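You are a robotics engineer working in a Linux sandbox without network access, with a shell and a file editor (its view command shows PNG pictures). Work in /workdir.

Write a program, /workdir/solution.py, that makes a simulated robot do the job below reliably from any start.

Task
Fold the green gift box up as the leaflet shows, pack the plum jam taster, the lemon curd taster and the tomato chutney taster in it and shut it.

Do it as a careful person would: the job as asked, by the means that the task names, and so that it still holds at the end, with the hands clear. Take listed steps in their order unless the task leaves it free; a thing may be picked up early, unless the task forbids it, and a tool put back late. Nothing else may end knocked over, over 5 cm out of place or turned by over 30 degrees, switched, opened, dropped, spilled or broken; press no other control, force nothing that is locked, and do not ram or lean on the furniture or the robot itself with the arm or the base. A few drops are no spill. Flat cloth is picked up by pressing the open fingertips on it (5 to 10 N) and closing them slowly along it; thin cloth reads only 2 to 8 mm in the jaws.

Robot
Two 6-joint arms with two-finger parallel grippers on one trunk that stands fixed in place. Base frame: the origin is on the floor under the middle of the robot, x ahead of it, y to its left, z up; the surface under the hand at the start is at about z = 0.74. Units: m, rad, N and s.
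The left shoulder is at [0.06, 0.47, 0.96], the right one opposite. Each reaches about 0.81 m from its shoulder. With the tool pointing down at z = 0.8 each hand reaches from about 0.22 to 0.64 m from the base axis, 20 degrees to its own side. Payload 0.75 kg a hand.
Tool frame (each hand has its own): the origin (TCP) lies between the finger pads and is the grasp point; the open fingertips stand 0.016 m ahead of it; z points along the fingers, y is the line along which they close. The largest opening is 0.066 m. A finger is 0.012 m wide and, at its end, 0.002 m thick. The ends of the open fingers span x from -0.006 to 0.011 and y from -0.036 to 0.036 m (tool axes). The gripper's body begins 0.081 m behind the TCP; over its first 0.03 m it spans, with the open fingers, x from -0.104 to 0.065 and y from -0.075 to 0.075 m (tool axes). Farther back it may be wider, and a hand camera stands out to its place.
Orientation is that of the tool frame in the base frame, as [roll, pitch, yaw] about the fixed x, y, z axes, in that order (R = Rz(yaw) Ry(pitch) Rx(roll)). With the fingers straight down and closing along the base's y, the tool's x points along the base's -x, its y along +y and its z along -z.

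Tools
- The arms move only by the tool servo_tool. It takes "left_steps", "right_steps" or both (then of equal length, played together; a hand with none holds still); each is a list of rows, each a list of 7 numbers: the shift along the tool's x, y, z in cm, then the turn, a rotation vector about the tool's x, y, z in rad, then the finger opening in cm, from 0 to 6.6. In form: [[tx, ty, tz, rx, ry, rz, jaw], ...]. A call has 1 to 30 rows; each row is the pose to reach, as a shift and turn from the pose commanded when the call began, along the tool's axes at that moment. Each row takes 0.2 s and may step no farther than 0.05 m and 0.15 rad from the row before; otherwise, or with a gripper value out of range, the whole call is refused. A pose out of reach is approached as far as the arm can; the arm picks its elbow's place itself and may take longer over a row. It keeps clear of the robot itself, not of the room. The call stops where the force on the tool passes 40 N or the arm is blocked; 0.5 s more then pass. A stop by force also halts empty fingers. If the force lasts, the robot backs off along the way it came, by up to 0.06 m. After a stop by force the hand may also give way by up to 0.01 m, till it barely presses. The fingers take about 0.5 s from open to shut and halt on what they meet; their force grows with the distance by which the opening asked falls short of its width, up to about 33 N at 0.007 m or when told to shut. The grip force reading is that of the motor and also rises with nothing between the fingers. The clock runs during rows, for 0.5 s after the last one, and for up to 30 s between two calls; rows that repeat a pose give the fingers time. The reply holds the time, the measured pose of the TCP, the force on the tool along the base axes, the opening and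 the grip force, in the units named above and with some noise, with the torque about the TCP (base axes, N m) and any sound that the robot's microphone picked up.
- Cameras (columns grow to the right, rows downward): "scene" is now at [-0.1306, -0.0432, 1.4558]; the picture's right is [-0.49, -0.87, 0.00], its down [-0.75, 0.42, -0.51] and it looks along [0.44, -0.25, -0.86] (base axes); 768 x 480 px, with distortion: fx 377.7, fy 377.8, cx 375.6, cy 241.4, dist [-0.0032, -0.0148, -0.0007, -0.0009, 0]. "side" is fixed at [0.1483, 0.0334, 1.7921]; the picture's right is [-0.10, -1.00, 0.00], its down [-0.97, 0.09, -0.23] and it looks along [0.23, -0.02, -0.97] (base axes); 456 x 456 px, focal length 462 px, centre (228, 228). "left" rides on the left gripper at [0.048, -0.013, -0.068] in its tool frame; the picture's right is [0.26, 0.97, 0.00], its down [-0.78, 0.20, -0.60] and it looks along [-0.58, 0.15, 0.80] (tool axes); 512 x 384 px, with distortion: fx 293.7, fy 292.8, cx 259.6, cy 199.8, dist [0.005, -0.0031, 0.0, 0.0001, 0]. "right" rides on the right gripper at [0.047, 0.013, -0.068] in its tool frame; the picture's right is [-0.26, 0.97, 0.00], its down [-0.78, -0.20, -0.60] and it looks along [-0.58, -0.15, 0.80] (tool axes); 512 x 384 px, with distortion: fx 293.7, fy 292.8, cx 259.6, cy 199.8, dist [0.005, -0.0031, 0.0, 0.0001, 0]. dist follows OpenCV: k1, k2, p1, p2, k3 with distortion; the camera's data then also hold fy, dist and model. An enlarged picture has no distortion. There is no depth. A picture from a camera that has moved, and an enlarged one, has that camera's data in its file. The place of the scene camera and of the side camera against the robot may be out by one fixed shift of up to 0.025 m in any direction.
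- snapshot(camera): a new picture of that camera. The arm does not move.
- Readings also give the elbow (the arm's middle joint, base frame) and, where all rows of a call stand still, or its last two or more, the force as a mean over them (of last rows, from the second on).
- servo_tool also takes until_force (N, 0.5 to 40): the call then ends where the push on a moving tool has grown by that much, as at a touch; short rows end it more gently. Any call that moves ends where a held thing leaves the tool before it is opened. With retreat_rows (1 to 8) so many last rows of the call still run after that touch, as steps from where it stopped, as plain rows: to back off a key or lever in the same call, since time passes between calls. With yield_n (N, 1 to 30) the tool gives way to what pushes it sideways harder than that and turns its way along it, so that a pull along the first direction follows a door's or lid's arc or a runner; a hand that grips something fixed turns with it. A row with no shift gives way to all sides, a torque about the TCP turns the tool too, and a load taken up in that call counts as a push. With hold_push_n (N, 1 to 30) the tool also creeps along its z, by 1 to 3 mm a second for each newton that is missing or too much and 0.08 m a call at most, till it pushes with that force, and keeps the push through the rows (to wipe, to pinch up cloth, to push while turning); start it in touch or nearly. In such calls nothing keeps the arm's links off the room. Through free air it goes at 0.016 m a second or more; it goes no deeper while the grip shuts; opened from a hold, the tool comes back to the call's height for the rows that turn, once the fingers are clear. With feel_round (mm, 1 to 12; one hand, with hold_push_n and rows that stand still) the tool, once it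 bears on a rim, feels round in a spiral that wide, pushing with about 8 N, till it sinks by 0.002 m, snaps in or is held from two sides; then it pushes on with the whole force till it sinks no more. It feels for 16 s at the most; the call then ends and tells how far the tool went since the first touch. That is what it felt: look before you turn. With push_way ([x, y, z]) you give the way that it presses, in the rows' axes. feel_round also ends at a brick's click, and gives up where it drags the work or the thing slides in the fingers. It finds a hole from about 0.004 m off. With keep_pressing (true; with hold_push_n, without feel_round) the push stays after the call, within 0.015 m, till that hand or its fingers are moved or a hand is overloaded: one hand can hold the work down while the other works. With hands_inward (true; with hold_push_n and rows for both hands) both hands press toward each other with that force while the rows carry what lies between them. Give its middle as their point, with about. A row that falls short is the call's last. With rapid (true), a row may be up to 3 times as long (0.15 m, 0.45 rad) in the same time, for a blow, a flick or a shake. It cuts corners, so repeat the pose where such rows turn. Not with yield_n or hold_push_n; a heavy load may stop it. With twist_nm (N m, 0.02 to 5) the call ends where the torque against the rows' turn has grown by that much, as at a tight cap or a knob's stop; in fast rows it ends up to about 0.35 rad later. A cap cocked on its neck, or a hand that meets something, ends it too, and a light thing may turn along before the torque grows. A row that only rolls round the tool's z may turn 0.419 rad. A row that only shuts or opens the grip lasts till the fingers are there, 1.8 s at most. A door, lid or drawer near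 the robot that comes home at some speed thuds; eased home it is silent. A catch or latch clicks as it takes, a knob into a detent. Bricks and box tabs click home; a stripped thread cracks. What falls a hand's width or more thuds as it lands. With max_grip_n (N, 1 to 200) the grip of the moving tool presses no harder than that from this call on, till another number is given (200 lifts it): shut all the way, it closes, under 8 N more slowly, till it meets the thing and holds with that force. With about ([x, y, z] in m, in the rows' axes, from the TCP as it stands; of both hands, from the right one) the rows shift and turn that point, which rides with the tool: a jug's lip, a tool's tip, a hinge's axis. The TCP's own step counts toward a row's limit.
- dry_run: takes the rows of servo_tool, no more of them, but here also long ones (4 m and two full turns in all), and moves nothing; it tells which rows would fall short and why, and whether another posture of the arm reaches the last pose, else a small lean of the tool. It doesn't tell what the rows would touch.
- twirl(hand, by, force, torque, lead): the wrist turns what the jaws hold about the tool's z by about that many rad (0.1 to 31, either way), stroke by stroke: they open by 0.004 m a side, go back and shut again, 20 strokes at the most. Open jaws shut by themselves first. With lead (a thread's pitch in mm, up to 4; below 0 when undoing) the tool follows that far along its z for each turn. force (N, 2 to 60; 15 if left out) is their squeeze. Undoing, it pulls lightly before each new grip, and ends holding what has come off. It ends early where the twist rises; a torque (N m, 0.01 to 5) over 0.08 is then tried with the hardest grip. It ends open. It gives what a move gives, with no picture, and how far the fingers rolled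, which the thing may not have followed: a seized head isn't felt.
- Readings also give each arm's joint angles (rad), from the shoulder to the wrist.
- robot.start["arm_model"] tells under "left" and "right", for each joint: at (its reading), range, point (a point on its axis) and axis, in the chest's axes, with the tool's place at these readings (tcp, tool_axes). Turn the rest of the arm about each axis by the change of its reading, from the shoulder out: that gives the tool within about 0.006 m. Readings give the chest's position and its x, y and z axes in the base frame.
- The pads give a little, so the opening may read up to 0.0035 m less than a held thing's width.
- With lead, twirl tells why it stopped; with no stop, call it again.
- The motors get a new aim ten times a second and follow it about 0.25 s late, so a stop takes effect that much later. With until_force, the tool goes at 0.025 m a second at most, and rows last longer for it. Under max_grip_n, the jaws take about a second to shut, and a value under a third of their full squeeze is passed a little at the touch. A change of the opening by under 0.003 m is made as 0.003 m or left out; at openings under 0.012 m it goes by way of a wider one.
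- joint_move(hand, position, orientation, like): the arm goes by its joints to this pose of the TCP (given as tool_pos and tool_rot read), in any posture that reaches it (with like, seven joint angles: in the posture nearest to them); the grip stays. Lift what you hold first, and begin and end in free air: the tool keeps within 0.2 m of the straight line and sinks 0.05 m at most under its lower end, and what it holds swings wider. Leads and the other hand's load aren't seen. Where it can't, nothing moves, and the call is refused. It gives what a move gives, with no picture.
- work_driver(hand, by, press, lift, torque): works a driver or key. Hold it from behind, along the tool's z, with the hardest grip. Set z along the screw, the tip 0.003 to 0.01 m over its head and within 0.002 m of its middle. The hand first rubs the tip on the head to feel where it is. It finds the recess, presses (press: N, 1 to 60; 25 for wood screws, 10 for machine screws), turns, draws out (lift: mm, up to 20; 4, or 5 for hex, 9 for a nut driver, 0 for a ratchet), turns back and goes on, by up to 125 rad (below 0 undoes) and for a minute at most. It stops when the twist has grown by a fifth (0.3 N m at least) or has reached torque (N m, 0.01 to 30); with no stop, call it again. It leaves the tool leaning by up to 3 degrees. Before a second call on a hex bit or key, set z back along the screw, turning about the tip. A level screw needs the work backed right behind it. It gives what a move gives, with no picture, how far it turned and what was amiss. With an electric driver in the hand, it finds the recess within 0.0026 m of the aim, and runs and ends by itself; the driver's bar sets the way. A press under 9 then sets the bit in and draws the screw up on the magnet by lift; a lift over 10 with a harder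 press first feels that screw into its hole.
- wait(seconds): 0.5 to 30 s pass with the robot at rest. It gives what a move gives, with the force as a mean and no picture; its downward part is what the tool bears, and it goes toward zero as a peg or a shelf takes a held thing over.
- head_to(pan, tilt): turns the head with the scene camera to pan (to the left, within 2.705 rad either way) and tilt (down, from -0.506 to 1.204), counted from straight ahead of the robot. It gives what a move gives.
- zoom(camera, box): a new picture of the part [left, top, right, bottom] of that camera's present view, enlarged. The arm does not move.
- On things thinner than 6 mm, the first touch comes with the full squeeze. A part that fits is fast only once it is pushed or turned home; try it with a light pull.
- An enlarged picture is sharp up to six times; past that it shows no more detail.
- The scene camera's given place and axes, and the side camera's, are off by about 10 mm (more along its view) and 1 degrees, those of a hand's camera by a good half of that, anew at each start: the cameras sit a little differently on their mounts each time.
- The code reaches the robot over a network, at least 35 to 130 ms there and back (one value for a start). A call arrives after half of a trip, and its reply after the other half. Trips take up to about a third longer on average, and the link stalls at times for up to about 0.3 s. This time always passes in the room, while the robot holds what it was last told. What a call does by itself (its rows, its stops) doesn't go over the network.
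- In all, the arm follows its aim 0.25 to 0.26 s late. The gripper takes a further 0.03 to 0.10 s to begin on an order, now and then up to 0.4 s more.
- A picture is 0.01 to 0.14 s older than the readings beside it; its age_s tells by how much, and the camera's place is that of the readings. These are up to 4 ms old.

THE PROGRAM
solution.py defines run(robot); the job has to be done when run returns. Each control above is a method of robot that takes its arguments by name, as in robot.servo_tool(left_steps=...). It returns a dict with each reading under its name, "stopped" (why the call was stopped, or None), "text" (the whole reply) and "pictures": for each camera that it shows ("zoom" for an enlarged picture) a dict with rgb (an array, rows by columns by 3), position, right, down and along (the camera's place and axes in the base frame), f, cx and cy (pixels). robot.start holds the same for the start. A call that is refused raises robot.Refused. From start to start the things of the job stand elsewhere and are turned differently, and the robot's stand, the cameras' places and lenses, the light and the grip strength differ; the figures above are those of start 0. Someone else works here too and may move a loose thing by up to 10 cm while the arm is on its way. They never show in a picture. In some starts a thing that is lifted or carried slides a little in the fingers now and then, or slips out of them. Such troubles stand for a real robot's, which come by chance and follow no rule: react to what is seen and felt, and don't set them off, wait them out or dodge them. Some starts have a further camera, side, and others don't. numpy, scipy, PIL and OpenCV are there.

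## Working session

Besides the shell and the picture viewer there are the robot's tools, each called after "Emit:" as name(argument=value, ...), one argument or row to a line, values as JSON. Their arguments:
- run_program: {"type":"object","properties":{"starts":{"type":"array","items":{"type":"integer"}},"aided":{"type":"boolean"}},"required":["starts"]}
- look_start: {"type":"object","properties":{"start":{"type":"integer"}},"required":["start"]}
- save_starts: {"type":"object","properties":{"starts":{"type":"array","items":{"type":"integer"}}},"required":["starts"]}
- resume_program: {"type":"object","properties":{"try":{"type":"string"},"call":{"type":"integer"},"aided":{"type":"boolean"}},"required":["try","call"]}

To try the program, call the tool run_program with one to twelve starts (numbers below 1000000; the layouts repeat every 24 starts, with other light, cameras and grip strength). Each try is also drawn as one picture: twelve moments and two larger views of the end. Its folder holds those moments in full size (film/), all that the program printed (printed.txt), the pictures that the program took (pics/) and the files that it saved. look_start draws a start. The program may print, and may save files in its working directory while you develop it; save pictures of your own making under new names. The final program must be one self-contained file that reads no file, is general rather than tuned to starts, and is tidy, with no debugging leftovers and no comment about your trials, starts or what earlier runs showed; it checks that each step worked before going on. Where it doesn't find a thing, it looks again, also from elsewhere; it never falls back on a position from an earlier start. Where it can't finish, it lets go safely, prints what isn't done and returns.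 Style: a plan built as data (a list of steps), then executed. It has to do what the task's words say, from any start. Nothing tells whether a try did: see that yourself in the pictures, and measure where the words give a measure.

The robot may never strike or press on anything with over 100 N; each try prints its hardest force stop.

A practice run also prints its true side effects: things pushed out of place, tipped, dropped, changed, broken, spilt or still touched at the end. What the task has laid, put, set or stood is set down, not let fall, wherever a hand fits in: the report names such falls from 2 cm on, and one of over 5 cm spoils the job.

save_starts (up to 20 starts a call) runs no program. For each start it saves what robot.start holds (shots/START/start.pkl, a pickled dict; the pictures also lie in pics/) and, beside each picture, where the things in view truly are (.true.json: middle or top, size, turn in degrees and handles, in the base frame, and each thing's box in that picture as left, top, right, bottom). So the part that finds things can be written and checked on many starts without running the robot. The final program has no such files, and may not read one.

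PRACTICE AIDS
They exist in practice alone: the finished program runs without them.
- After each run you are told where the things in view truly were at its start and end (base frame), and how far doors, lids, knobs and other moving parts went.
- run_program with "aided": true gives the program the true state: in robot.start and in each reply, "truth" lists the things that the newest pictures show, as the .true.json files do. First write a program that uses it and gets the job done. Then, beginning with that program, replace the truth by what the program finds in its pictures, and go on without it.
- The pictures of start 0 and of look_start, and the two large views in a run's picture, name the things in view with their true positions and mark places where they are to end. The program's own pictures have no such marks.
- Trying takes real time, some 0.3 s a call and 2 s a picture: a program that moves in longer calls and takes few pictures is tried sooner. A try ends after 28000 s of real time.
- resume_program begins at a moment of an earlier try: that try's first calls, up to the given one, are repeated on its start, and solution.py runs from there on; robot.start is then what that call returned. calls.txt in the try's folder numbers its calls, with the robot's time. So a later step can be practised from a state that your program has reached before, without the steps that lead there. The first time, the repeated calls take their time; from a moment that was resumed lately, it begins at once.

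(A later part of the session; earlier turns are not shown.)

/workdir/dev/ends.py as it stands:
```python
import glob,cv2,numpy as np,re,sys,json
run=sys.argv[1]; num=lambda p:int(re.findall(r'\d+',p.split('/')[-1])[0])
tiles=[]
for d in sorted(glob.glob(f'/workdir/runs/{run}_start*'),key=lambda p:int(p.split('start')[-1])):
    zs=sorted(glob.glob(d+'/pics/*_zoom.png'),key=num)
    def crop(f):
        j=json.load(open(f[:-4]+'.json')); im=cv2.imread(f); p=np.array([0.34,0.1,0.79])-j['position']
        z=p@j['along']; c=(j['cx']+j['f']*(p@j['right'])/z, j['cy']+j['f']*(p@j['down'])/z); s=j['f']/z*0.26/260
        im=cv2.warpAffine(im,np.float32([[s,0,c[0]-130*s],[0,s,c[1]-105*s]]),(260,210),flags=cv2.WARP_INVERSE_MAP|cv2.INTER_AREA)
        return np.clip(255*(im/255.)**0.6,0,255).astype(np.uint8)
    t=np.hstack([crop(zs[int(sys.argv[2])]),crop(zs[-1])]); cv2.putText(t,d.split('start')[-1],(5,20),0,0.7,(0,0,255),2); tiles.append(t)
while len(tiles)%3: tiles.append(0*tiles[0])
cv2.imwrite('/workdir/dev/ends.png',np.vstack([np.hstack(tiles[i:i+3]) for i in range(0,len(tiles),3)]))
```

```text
truly, at the start (base frame, m): green gift box middle [0.36, 0.194, 0.741], turned -109.0 degrees; plum jam taster middle [0.39, -0.149, 0.764], turned -128.0 degrees; green gift box inside top [0.364, 0.193, 0.743], turned -109.0 degrees; lemon curd taster middle [0.44, -0.187, 0.764], turned -128.0 degrees; tomato chutney taster middle [0.49, -0.226, 0.764], turned -128.0 degrees; green gift box right front ear middle [0.24, 0.113, 0.741], turned to -0.0 degrees (shut 90.0, open 0.0); green gift box right outer wall middle [0.32, 0.075, 0.741], turned to -0.0 degrees (shut 90.0, open 0.0); green gift box right wall top middle [0.309, 0.04, 0.741], turned to 0.0 degrees (shut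 90.0, open 0.0); taster tray middle [0.44, -0.187, 0.746], turned -128.0 degrees; green gift box right inner wall middle [0.297, 0.007, 0.741], turned to 0.0 degrees (shut 90.0, open 0.0); green gift box front wall middle [0.276, 0.222, 0.741], turned to 0.0 degrees (shut 90.0, open 0.0); green gift box right back ear middle [0.407, 0.057, 0.741], turned to 0.0 degrees (shut 90.0, open 0.0); green gift box back wall middle [0.444, 0.166, 0.741], turned to -0.0 degrees (shut 90.0, open 0.0); green gift box right lid wing middle [0.494, 0.037, 0.741], turned to 0.0 degrees (shut 90.0, open 0.0); green gift box left front ear middle [0.313, 0.331, 0.741], turned to -0.0 degrees (shut 90.0, open 0.0); green gift box left outer wall middle [0.4, 0.313, 0.741], turned to -0.0 degrees (shut 90.0, open 0.0)
truly, at the end (base frame, m): green gift box middle [0.352, 0.095, 0.741], turned -90.0 degrees; plum jam taster middle [0.376, 0.094, 0.762], turned -147.0 degrees; green gift box inside top [0.356, 0.095, 0.743], turned -90.0 degrees; lemon curd taster middle [0.335, 0.126, 0.762], turned -134.0 degrees; tomato chutney taster middle [0.336, 0.064, 0.762], turned -124.0 degrees; green gift box left wall top middle [0.352, 0.185, 0.807], turned to 81.5 degrees (shut 90.0, open 0.0); green gift box left outer wall middle [0.352, 0.188, 0.774], turned to 89.6 degrees (shut 90.0, open 0.0); green gift box left front ear middle [0.321, 0.185, 0.773], turned to 89.9 degrees (shut 90.0, open 0.0); green gift box left inner wall middle [0.352, 0.181, 0.776], turned to 97.8 degrees (shut 90.0, open 0.0); green gift box left lid wing middle [0.353, 0.172, 0.782], turned to 99.9 degrees (shut 90.0, open 0.0); green gift box left back ear middle [0.383, 0.185, 0.772], turned to 89.5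 degrees (shut 90.0, open 0.0)
truly, parts that move: green gift box right front ear turns from 90 (shut) to 0 (open) degrees: -0 at the start, -27.2 to 159.7 on the way, 89.7 at the end; green gift box right outer wall turns from 90 (shut) to 0 (open) degrees: -0 at the start, -0 to 90.5 on the way, 89.6 at the end; green gift box right wall top turns from 90 (shut) to 0 (open) degrees: 0 at the start, -0.4 to 99.4 on the way, 93.5 at the end; green gift box right inner wall turns from 90 (shut) to 0 (open) degrees: 0 at the start, -0.4 to 100.1 on the way, 85.8 at the end; green gift box front wall turns from 90 (shut) to 0 (open) degrees: 0 at the start, 0 to 146.3 on the way, 89.3 at the end; green gift box right back ear turns from 90 (shut) to 0 (open) degrees: 0 at the start, 0 to 146.7 on the way, 89.5 at the end; green gift box back wall turns from 90 (shut) to 0 (open) degrees: -0 at the start, -0 to 132.1 on the way, 91.1 at the end; green gift box right lid wing turns from 90 (shut) to 0 (open) degrees: 0 at the start, -1 to 167.3 on the way, 99.5 at the end
Could not lift the rim of the right side wall: the right inner crease stands at -9 degrees, the right top crease stands at 8 degrees, the right outer crease stands at -0 degrees.
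Could not lift the rim of the right side wall: the right inner crease stands at -6 degrees, the right top crease stands at 5 degrees, the right outer crease stands at -0 degrees.
Could not pack the plum jam: a move was stopped in row 6 (right hand): the held thing left the tool; the commanded pose is now the measured one.
The box is packed and shut.

start 255: the program ran to its end; ended at 1553 s after 1022 calls; force stops 0; side effects: none; picture: runs/138_start255/film.png
truly, at the start (base frame, m): green gift box middle [0.275, -0.005, 0.741], turned -116.0 degrees; plum jam taster middle [0.41, -0.322, 0.764], turned 72.0 degrees; green gift box inside top [0.278, -0.006, 0.743], turned -116.0 degrees; lemon curd taster middle [0.35, -0.303, 0.764], turned 72.0 degrees; tomato chutney taster middle [0.29, -0.284, 0.764], turned 72.0 degrees; green gift box back wall middle [0.355, -0.044, 0.741], turned to -0.0 degrees (shut 90.0, open 0.0); green gift box right outer wall middle [0.219, -0.118, 0.741], turned to -0.0 degrees (shut 90.0, open 0.0); green gift box front wall middle [0.195, 0.035, 0.741], turned to 0.0 degrees (shut 90.0, open 0.0); green gift box right back ear middle [0.302, -0.147, 0.741], turned to 0.0 degrees (shut 90.0, open 0.0); green gift box right wall top middle [0.203, -0.15, 0.741], turned to 0.0 degrees (shut 90.0, open 0.0); green gift box left outer wall middle [0.331, 0.108, 0.741], turned to -0.0 degrees (shut 90.0, open 0.0); green gift box left back ear middle [0.404, 0.06, 0.741], turned to 0.0 degrees (shut 90.0, open 0.0); green gift box lid middle [0.433, -0.083, 0.741], turned to -0.0 degrees (shut 90.0, open 0.0); green gift box left front ear middle [0.247, 0.137, 0.741], turned to -0.0 degrees (shut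 90.0, open 0.0); green gift box right lid wing middle [0.386, -0.178, 0.741], turned to 0.0 degrees (shut 90.0, open 0.0); green gift box right inner wall middle [0.187, -0.181, 0.741], turned to 0.0 degrees (shut 90.0, open 0.0)
truly, at the end (base frame, m): green gift box middle [0.341, 0.099, 0.741], turned -90.0 degrees; plum jam taster middle [0.366, 0.098, 0.762], turned 79.0 degrees; green gift box inside top [0.345, 0.099, 0.743], turned -90.0 degrees; lemon curd taster middle [0.327, 0.129, 0.762], turned 72.0 degrees; tomato chutney taster middle [0.326, 0.067, 0.762], turned 123.0 degrees; taster tray middle [0.35, -0.303, 0.746], turned 72.0 degrees; green gift box left wall top middle [0.341, 0.189, 0.807], turned to 90.1 degrees (shut 90.0, open 0.0); green gift box left outer wall middle [0.341, 0.192, 0.774], turned to 89.6 degrees (shut 90.0, open 0.0); green gift box left front ear middle [0.309, 0.189, 0.773], turned to 89.5 degrees (shut 90.0, open 0.0); green gift box left inner wall middle [0.341, 0.185, 0.775], turned to 89.3 degrees (shut 90.0, open 0.0); green gift box left back ear middle [0.372, 0.189, 0.772], turned to 89.5 degrees (shut 90.0, open 0.0); green gift box left lid wing middle [0.342, 0.177, 0.781], turned to 99.3 degrees (shut 90.0, open 0.0)
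truly, parts that move: green gift box back wall turns from 90 (shut) to 0 (open) degrees: -0 at the start, -0 to 131.4 on the way, 91 at the end; green gift box right outer wall turns from 90 (shut) to 0 (open) degrees: -0 at the start, -0 to 90.4 on the way, 89.6 at the end; green gift box front wall turns from 90 (shut) to 0 (open) degrees: 0 at the start, 0 to 146.1 on the way, 89.3 at the end; green gift box right back ear turns from 90 (shut) to 0 (open) degrees: 0 at the start, 0 to 146.5 on the way, 89.5 at the end; green gift box right wall top turns from 90 (shut) to 0 (open) degrees: 0 at the start, -0.1 to 99.7 on the way, 90.6 at the end; green gift box left outer wall turns from 90 (shut) to 0 (open) degrees: -0 at the start, -0 to 90.4 on the way, 89.6 at the end; green gift box left back ear turns from 90 (shut) to 0 (open) degrees: 0 at the start, -2.2 to 152.4 on the way, 89.5 at the end; green gift box lid turns from 90 (shut) to 0 (open) degrees: -0 at the start, -1.8 to 90.4 on the way, 90.4 at the end
The box is packed and shut.

start 257: the program ran to its end; ended at 1673 s after 1087 calls; force stops 0; side effects: none; picture: runs/138_start257/film.png
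truly, at the start (base frame, m): green gift box middle [0.381, 0.233, 0.741], turned -92.0 degrees; plum jam taster middle [0.49, -0.208, 0.764], turned 13.0 degrees; green gift box inside top [0.385, 0.233, 0.743], turned -92.0 degrees; lemon curd taster middle [0.476, -0.147, 0.764], turned 13.0 degrees; tomato chutney taster middle [0.461, -0.085, 0.764], turned 13.0 degrees; green gift box right front ear middle [0.289, 0.122, 0.741], turned to -0.0 degrees (shut 90.0, open 0.0); green gift box right outer wall middle [0.376, 0.108, 0.741], turned to -0.0 degrees (shut 90.0, open 0.0); green gift box front wall middle [0.293, 0.237, 0.741], turned to 0.0 degrees (shut 90.0, open 0.0); green gift box right wall top middle [0.375, 0.072, 0.741], turned to 0.0 degrees (shut 90.0, open 0.0); green gift box right inner wall middle [0.373, 0.037, 0.741], turned to 0.0 degrees (shut 90.0, open 0.0); green gift box right back ear middle [0.464, 0.115, 0.741], turned to 0.0 degrees (shut 90.0, open 0.0); green gift box back wall middle [0.47, 0.23, 0.741], turned to -0.0 degrees (shut 90.0, open 0.0); green gift box left front ear middle [0.298, 0.352, 0.741], turned to -0.0 degrees (shut 90.0, open 0.0); taster tray middle [0.476, -0.147, 0.746], turned 13.0 degrees; green gift box left outer wall middle [0.386, 0.359, 0.741], turned to -0.0 degrees (shut 90.0, open 0.0); green gift box right lid wing middle [0.554, 0.121, 0.741], turned to 0.0 degrees (shut 90.0, open 0.0)
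truly, at the end (base frame, m): green gift box middle [0.341, 0.098, 0.741], turned -91.0 degrees; plum jam taster middle [0.373, 0.099, 0.762], turned 74.0 degrees; lemon curd taster middle [0.331, 0.13, 0.762], turned 66.0 degrees; tomato chutney taster middle [0.335, 0.066, 0.762], turned 5.0 degrees; green gift box left wall top middle [0.343, 0.189, 0.807], turned to 89.3 degrees (shut 90.0, open 0.0); green gift box left outer wall middle [0.343, 0.192, 0.774], turned to 89.6 degrees (shut 90.0, open 0.0); green gift box left front ear middle [0.311, 0.189, 0.773], turned to 89.7 degrees (shut 90.0, open 0.0); green gift box left inner wall middle [0.343, 0.185, 0.775], turned to 90.0 degrees (shut 90.0, open 0.0); green gift box left lid wing middle [0.344, 0.177, 0.781], turned to 99.2 degrees (shut 90.0, open 0.0); green gift box left back ear middle [0.374, 0.188, 0.772], turned to 89.5 degrees (shut 90.0, open 0.0)
truly, parts that move: green gift box right front ear turns from 90 (shut) to 0 (open) degrees: -0 at the start, -28 to 158.5 on the way, 89.6 at the end; green gift box right outer wall turns from 90 (shut) to 0 (open) degrees: -0 at the start, -0.1 to 90.9 on the way, 89.6 at the end; green gift box front wall turns from 90 (shut) to 0 (open) degrees: 0 at the start, 0 to 146.7 on the way, 89.4 at the end; green gift box right wall top turns from 90 (shut) to 0 (open) degrees: 0 at the start, 0 to 98.7 on the way, 80.6 at the end; green gift box right inner wall turns from 90 (shut) to 0 (open) degrees: 0 at the start, 0 to 109.9 on the way, 98.7 at the end; green gift box right back ear turns from 90 (shut) to 0 (open) degrees: 0 at the start, 0 to 147.5 on the way, 89.5 at the end; green gift box back wall turns from 90 (shut) to 0 (open) degrees: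 -0 at the start, -0 to 130.7 on the way, 91 at the end; green gift box left front ear turns from 90 (shut) to 0 (open) degrees: -0 at the start, -27.9 to 159.2 on the way, 89.7 at the end
Could not lift the left front ear: the left front ear crease stands at 0 degrees, the front crease stands at 0 degrees.
The box is packed and shut.

start 258: the program ran to its end; ended at 1567 s after 990 calls; force stops 0; side effects: none; picture: runs/138_start258/film.png
truly, at the start (base frame, m): green gift box middle [0.302, 0.093, 0.741], turned -77.0 degrees; plum jam taster middle [0.275, -0.29, 0.764], turned -102.0 degrees; green gift box inside top [0.306, 0.094, 0.743], turned -77.0 degrees; lemon curd taster middle [0.337, -0.302, 0.764], turned -102.0 degrees; tomato chutney taster middle [0.399, -0.315, 0.764], turned -102.0 degrees; taster tray middle [0.337, -0.302, 0.746], turned -102.0 degrees; green gift box right outer wall middle [0.331, -0.03, 0.741], turned to -0.0 degrees (shut 90.0, open 0.0); green gift box right front ear middle [0.243, -0.039, 0.741], turned to -0.0 degrees (shut 90.0, open 0.0); green gift box right wall top middle [0.339, -0.065, 0.741], turned to 0.0 degrees (shut 90.0, open 0.0); green gift box front wall middle [0.216, 0.073, 0.741], turned to 0.0 degrees (shut 90.0, open 0.0); green gift box right inner wall middle [0.347, -0.099, 0.741], turned to 0.0 degrees (shut 90.0, open 0.0); green gift box right back ear middle [0.414, 0.001, 0.741], turned to 0.0 degrees (shut 90.0, open 0.0); green gift box back wall middle [0.389, 0.113, 0.741], turned to -0.0 degrees (shut 90.0, open 0.0); green gift box right lid wing middle [0.498, 0.029, 0.741], turned to 0.0 degrees (shut 90.0, open 0.0); green gift box left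 front ear middle [0.191, 0.185, 0.741], turned to -0.0 degrees (shut 90.0, open 0.0); green gift box left outer wall middle [0.274, 0.215, 0.741], turned to -0.0 degrees (shut 90.0, open 0.0)
truly, at the end (base frame, m): green gift box middle [0.343, 0.096, 0.741], turned -88.0 degrees; plum jam taster middle [0.375, 0.103, 0.762], turned -26.0 degrees; green gift box inside top [0.347, 0.096, 0.743], turned -88.0 degrees; lemon curd taster middle [0.329, 0.128, 0.762], turned -100.0 degrees; tomato chutney taster middle [0.343, 0.065, 0.762], turned -89.0 degrees; taster tray middle [0.337, -0.302, 0.746], turned -102.0 degrees; green gift box left wall top middle [0.34, 0.186, 0.807], turned to 84.5 degrees (shut 90.0, open 0.0); green gift box left outer wall middle [0.34, 0.19, 0.774], turned to 89.6 degrees (shut 90.0, open 0.0); green gift box left front ear middle [0.308, 0.185, 0.773], turned to 89.7 degrees (shut 90.0, open 0.0); green gift box left inner wall middle [0.34, 0.182, 0.775], turned to 94.8 degrees (shut 90.0, open 0.0); green gift box left back ear middle [0.371, 0.187, 0.772], turned to 89.5 degrees (shut 90.0, open 0.0); green gift box left lid wing middle [0.341, 0.175, 0.781], turned to 97.0 degrees (shut 90.0, open 0.0)
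truly, parts that move: green gift box right outer wall turns from 90 (shut) to 0 (open) degrees: -0 at the start, -0 to 90.4 on the way, 89.6 at the end; green gift box right front ear turns from 90 (shut) to 0 (open) degrees: -0 at the start, -38.7 to 160.9 on the way, 89.6 at the end; green gift box right wall top turns from 90 (shut) to 0 (open) degrees: 0 at the start, 0 to 99.5 on the way, 89.3 at the end; green gift box front wall turns from 90 (shut) to 0 (open) degrees: 0 at the start, 0 to 149.5 on the way, 89.3 at the end; green gift box right inner wall turns from 90 (shut) to 0 (open) degrees: 0 at the start, -0.1 to 111 on the way, 90.1 at the end; green gift box right back ear turns from 90 (shut) to 0 (open) degrees: 0 at the start, 0 to 146.3 on the way, 89.5 at the end; green gift box back wall turns from 90 (shut) to 0 (open) degrees: -0 at the start, -0 to 132.4 on the way, 91.1 at the end; green gift box right lid wing turns from 90 (shut) to 0 (open) degrees: 0 at the start, -2.8 to 168.9 on the way, 99.7 at the end
The box is packed and shut.

start 260: the program ran to its end; ended at 1522 s after 979 calls; force stops 0; side effects: none; picture: runs/138_start260/film.png
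truly, at the start (base frame, m): green gift box middle [0.32, 0.133, 0.741], turned -72.0 degrees; plum jam taster middle [0.407, -0.294, 0.764], turned 72.0 degrees; green gift box inside top [0.323, 0.135, 0.743], turned -72.0 degrees; lemon curd taster middle [0.347, -0.274, 0.764], turned 72.0 degrees; tomato chutney taster middle [0.288, -0.254, 0.764], turned 72.0 degrees; taster tray middle [0.347, -0.274, 0.746], turned 72.0 degrees; green gift box right front ear middle [0.272, -0.003, 0.741], turned to -0.0 degrees (shut 90.0, open 0.0); green gift box front wall middle [0.235, 0.106, 0.741], turned to 0.0 degrees (shut 90.0, open 0.0); green gift box right outer wall middle [0.359, 0.014, 0.741], turned to -0.0 degrees (shut 90.0, open 0.0); green gift box right wall top middle [0.37, -0.021, 0.741], turned to 0.0 degrees (shut 90.0, open 0.0); green gift box right inner wall middle [0.381, -0.054, 0.741], turned to 0.0 degrees (shut 90.0, open 0.0); green gift box right back ear middle [0.439, 0.051, 0.741], turned to 0.0 degrees (shut 90.0, open 0.0); green gift box back wall middle [0.404, 0.161, 0.741], turned to -0.0 degrees (shut 90.0, open 0.0); green gift box left front ear middle [0.2, 0.215, 0.741], turned to -0.0 degrees (shut 90.0, open 0.0); green gift box left outer wall middle [0.28, 0.253, 0.741], turned to -0.0 degrees (shut 90.0, open 0.0); green gift box left back ear middle [0.367, 0.27, 0.741], turned to 0.0 degrees (shut 90.0, open 0.0)
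truly, at the end (base frame, m): green gift box middle [0.34, 0.095, 0.741], turned -91.0 degrees; plum jam taster middle [0.368, 0.097, 0.762], turned 75.0 degrees; green gift box inside top [0.344, 0.095, 0.743], turned -91.0 degrees; lemon curd taster middle [0.327, 0.127, 0.762], turned 67.0 degrees; tomato chutney taster middle [0.326, 0.063, 0.762], turned 129.0 degrees; taster tray middle [0.347, -0.274, 0.746], turned 72.0 degrees; green gift box left wall top middle [0.341, 0.185, 0.807], turned to 85.9 degrees (shut 90.0, open 0.0); green gift box left outer wall middle [0.341, 0.189, 0.774], turned to 89.6 degrees (shut 90.0, open 0.0); green gift box left front ear middle [0.309, 0.186, 0.773], turned to 89.9 degrees (shut 90.0, open 0.0); green gift box left inner wall middle [0.341, 0.182, 0.775], turned to 93.4 degrees (shut 90.0, open 0.0); green gift box left lid wing middle [0.342, 0.175, 0.781], turned to 96.4 degrees (shut 90.0, open 0.0); green gift box left back ear middle [0.372, 0.185, 0.772], turned to 89.8 degrees (shut 90.0, open 0.0)
truly, parts that move: green gift box right front ear turns from 90 (shut) to 0 (open) degrees: -0 at the start, -31.1 to 156.7 on the way, 89.6 at the end; green gift box front wall turns from 90 (shut) to 0 (open) degrees: 0 at the start, 0 to 147.8 on the way, 89.3 at the end; green gift box right outer wall turns from 90 (shut) to 0 (open) degrees: -0 at the start, -0 to 90.5 on the way, 89.6 at the end; green gift box right wall top turns from 90 (shut) to 0 (open) degrees: 0 at the start, -0.1 to 99.4 on the way, 93.5 at the end; green gift box right inner wall turns from 90 (shut) to 0 (open) degrees: 0 at the start, -0.2 to 109.4 on the way, 85.8 at the end; green gift box right back ear turns from 90 (shut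) to 0 (open) degrees: 0 at the start, 0 to 149.4 on the way, 89.5 at the end; green gift box back wall turns from 90 (shut) to 0 (open) degrees: -0 at the start, -0 to 131.9 on the way, 91.1 at the end; green gift box left front ear turns from 90 (shut) to 0 (open) degrees: -0 at the start, -31.6 to 158.2 on the way, 89.9 at the end
The box is packed and shut.

start 263: the program ran to its end; ended at 1623 s after 1037 calls; force stops 0; side effects: none; picture: runs/138_start263/film.png
truly, at the start (base frame, m): green gift box middle [0.353, 0.077, 0.741], turned -74.0 degrees; plum jam taster middle [0.374, -0.285, 0.764], turned -74.0 degrees; green gift box inside top [0.357, 0.078, 0.743], turned -74.0 degrees; lemon curd taster middle [0.434, -0.267, 0.764], turned -74.0 degrees; tomato chutney taster middle [0.495, -0.25, 0.764], turned -74.0 degrees; taster tray middle [0.434, -0.267, 0.746], turned -74.0 degrees; green gift box front wall middle [0.267, 0.053, 0.741], turned to 0.0 degrees (shut 90.0, open 0.0); green gift box left front ear middle [0.237, 0.164, 0.741], turned to -0.0 degrees (shut 90.0, open 0.0); green gift box right inner wall middle [0.405, -0.113, 0.741], turned to 0.0 degrees (shut 90.0, open 0.0); green gift box right front ear middle [0.299, -0.057, 0.741], turned to -0.0 degrees (shut 90.0, open 0.0); green gift box left outer wall middle [0.319, 0.198, 0.741], turned to -0.0 degrees (shut 90.0, open 0.0); green gift box right outer wall middle [0.386, -0.044, 0.741], turned to -0.0 degrees (shut 90.0, open 0.0); green gift box back wall middle [0.439, 0.101, 0.741], turned to -0.0 degrees (shut 90.0, open 0.0); green gift box right wall top middle [0.396, -0.079, 0.741], turned to 0.0 degrees (shut 90.0, open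 0.0); green gift box left wall top middle [0.309, 0.233, 0.741], turned to 0.0 degrees (shut 90.0, open 0.0); green gift box left back ear middle [0.406, 0.211, 0.741], turned to 0.0 degrees (shut 90.0, open 0.0)
truly, at the end (base frame, m): green gift box middle [0.342, 0.1, 0.741], turned -90.0 degrees; plum jam taster middle [0.375, 0.104, 0.762], turned -73.0 degrees; green gift box inside top [0.346, 0.1, 0.743], turned -90.0 degrees; lemon curd taster middle [0.329, 0.131, 0.762], turned -75.0 degrees; tomato chutney taster middle [0.343, 0.066, 0.762], turned -62.0 degrees; green gift box left wall top middle [0.342, 0.19, 0.807], turned to 88.7 degrees (shut 90.0, open 0.0); taster tray middle [0.434, -0.267, 0.746], turned -74.0 degrees; green gift box left outer wall middle [0.342, 0.193, 0.774], turned to 89.6 degrees (shut 90.0, open 0.0); green gift box left front ear middle [0.311, 0.19, 0.773], turned to 89.5 degrees (shut 90.0, open 0.0); green gift box left inner wall middle [0.342, 0.186, 0.775], turned to 90.7 degrees (shut 90.0, open 0.0); green gift box left lid wing middle [0.343, 0.179, 0.781], turned to 97.7 degrees (shut 90.0, open 0.0); green gift box left back ear middle [0.373, 0.19, 0.772], turned to 89.5 degrees (shut 90.0, open 0.0)
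truly, parts that move: green gift box front wall turns from 90 (shut) to 0 (open) degrees: 0 at the start, 0 to 146.8 on the way, 89.3 at the end; green gift box left front ear turns from 90 (shut) to 0 (open) degrees: -0 at the start, -27.9 to 158.4 on the way, 89.5 at the end; green gift box right inner wall turns from 90 (shut) to 0 (open) degrees: 0 at the start, -0.1 to 109.8 on the way, 87.5 at the end; green gift box right front ear turns from 90 (shut) to 0 (open) degrees: -0 at the start, -27.9 to 158 on the way, 89.6 at the end; green gift box left outer wall turns from 90 (shut) to 0 (open) degrees: -0 at the start, -0 to 90.4 on the way, 89.6 at the end; green gift box right outer wall turns from 90 (shut) to 0 (open) degrees: -0 at the start, -0 to 90.6 on the way, 89.6 at the end; green gift box back wall turns from 90 (shut) to 0 (open) degrees: -0 at the start, -0 to 131.4 on the way, 91 at the end; green gift box right wall top turns from 90 (shut) to 0 (open) degrees: 0 at the start, 0 to 99.3 on the way, 91.9 at the end
The box is packed and shut.
```

```bash
cd /workdir; cmp solution.py old/final_run138.py && echo same; python3 dev/ends.py 138 -7; for s in 254 243; do ls runs/138_start$s/pics/*.png | sed 's/.*\///' | sort -n | awk -F_ '$1>700 && $1<930' | tr '\n' ' '; echo; done
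```

```text
same
701_zoom.png 705_zoom.png 717_zoom.png 741_zoom.png 768_zoom.png 839_zoom.png 842_zoom.png 843_zoom.png 845_zoom.png 858_zoom.png 859_zoom.png 860_zoom.png 863_right.png 866_right.png 877_zoom.png 878_zoom.png 879_zoom.png 880_zoom.png 886_right.png 890_right.png 895_zoom.png 905_right.png 908_zoom.png 909_zoom.png 914_right.png 918_right.png 925_zoom.png 
718_zoom.png 722_zoom.png 723_zoom.png 725_zoom.png 742_zoom.png 743_zoom.png 744_zoom.png 748_right.png 750_right.png 758_zoom.png 767_right.png 770_zoom.png 771_zoom.png 774_right.png 776_right.png 785_zoom.png 797_right.png 800_zoom.png 801_zoom.png 805_right.png 809_right.png 813_zoom.png 814_zoom.png 815_zoom.png 816_zoom.png 821_right.png 826_right.png 834_zoom.png 846_right.png 850_zoom.png 864_zoom.png 866_zoom.png 875_zoom.png 877_zoom.png 884_zoom.png 901_zoom.png 
```

View /workdir/dev/ends.png

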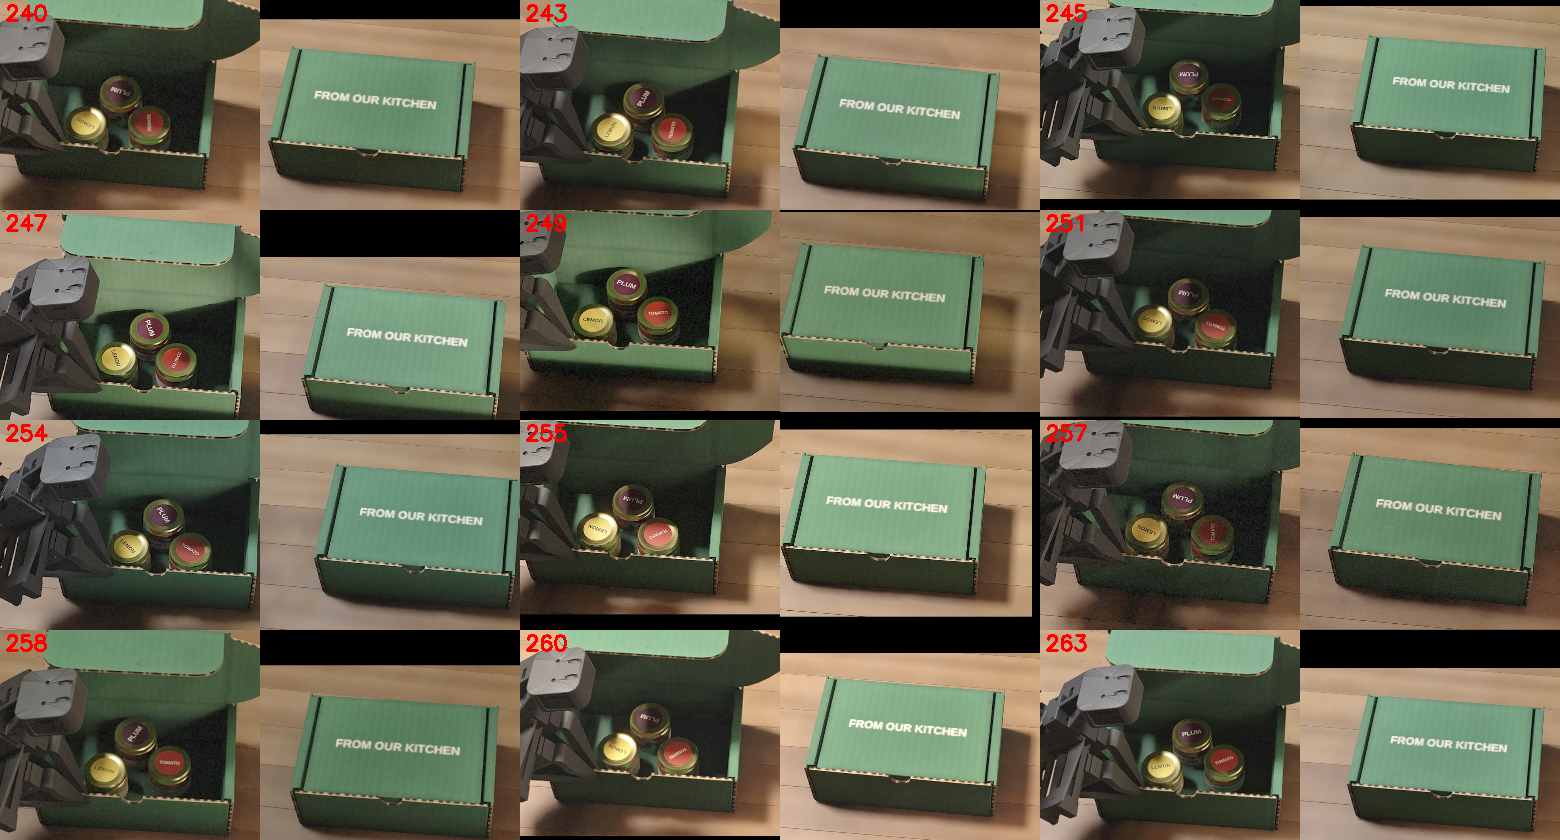

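```bash
cd /workdir; python3 - <<'EOF'
import cv2,numpy as np
fs=[f'254/pics/{n}' for n in('860_zoom','866_right','878_zoom','890_right')]+[f'243/pics/{n}' for n in('801_zoom','805_right','809_right','814_zoom')]
T=[]
for f in fs:
    im=cv2.resize(cv2.imread(f'/workdir/runs/138_start{f}.png'),(380,260),interpolation=cv2.INTER_AREA); cv2.putText(im,f.replace('/pics',''),(4,16),0,0.55,(0,0,255),2); T.append(im)
cv2.imwrite('/tmp/m.png',np.vstack([np.hstack(T[i:i+4]) for i in (0,4)]))
EOF
sed -n 866,876p runs/138_start254/calls.txt
```

```text
866 1320.8 s servo_tool
867 1322.4 s servo_tool
868 1323.1 s servo_tool
869 1323.8 s servo_tool
870 1325.0 s servo_tool
871 1326.1 s servo_tool
872 1328.7 s servo_tool
873 1328.7 s snapshot
874 1330.4 s joint_move
875 1333.0 s joint_move
876 1333.0 s zoom
```

View /tmp/m.png

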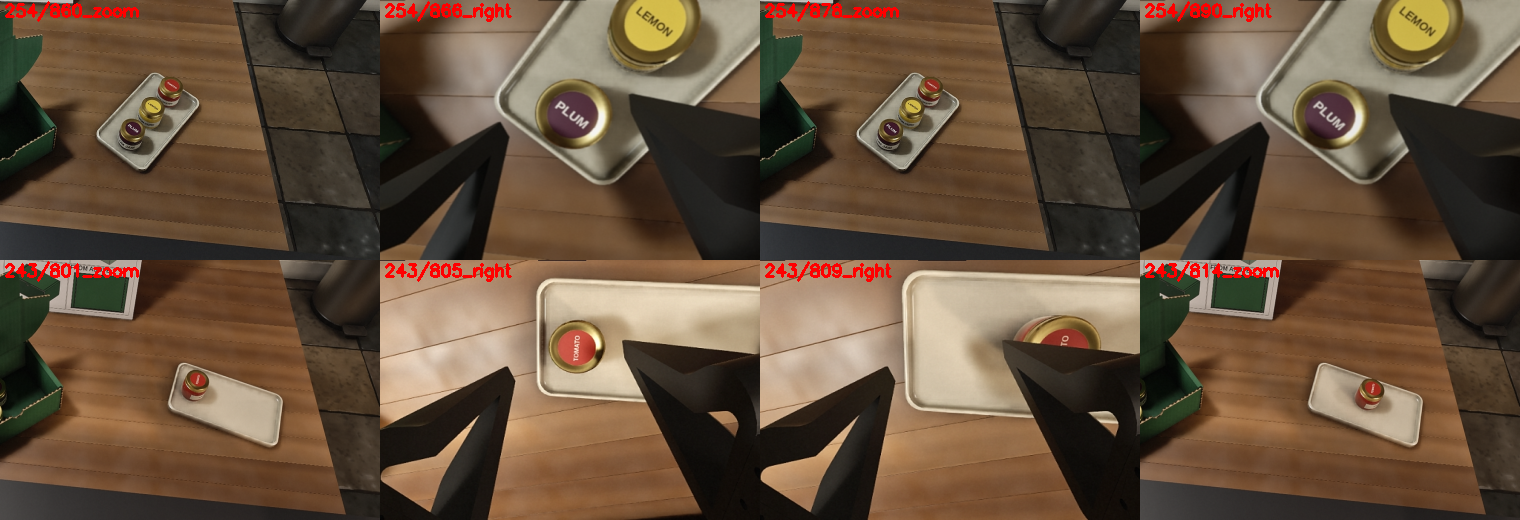

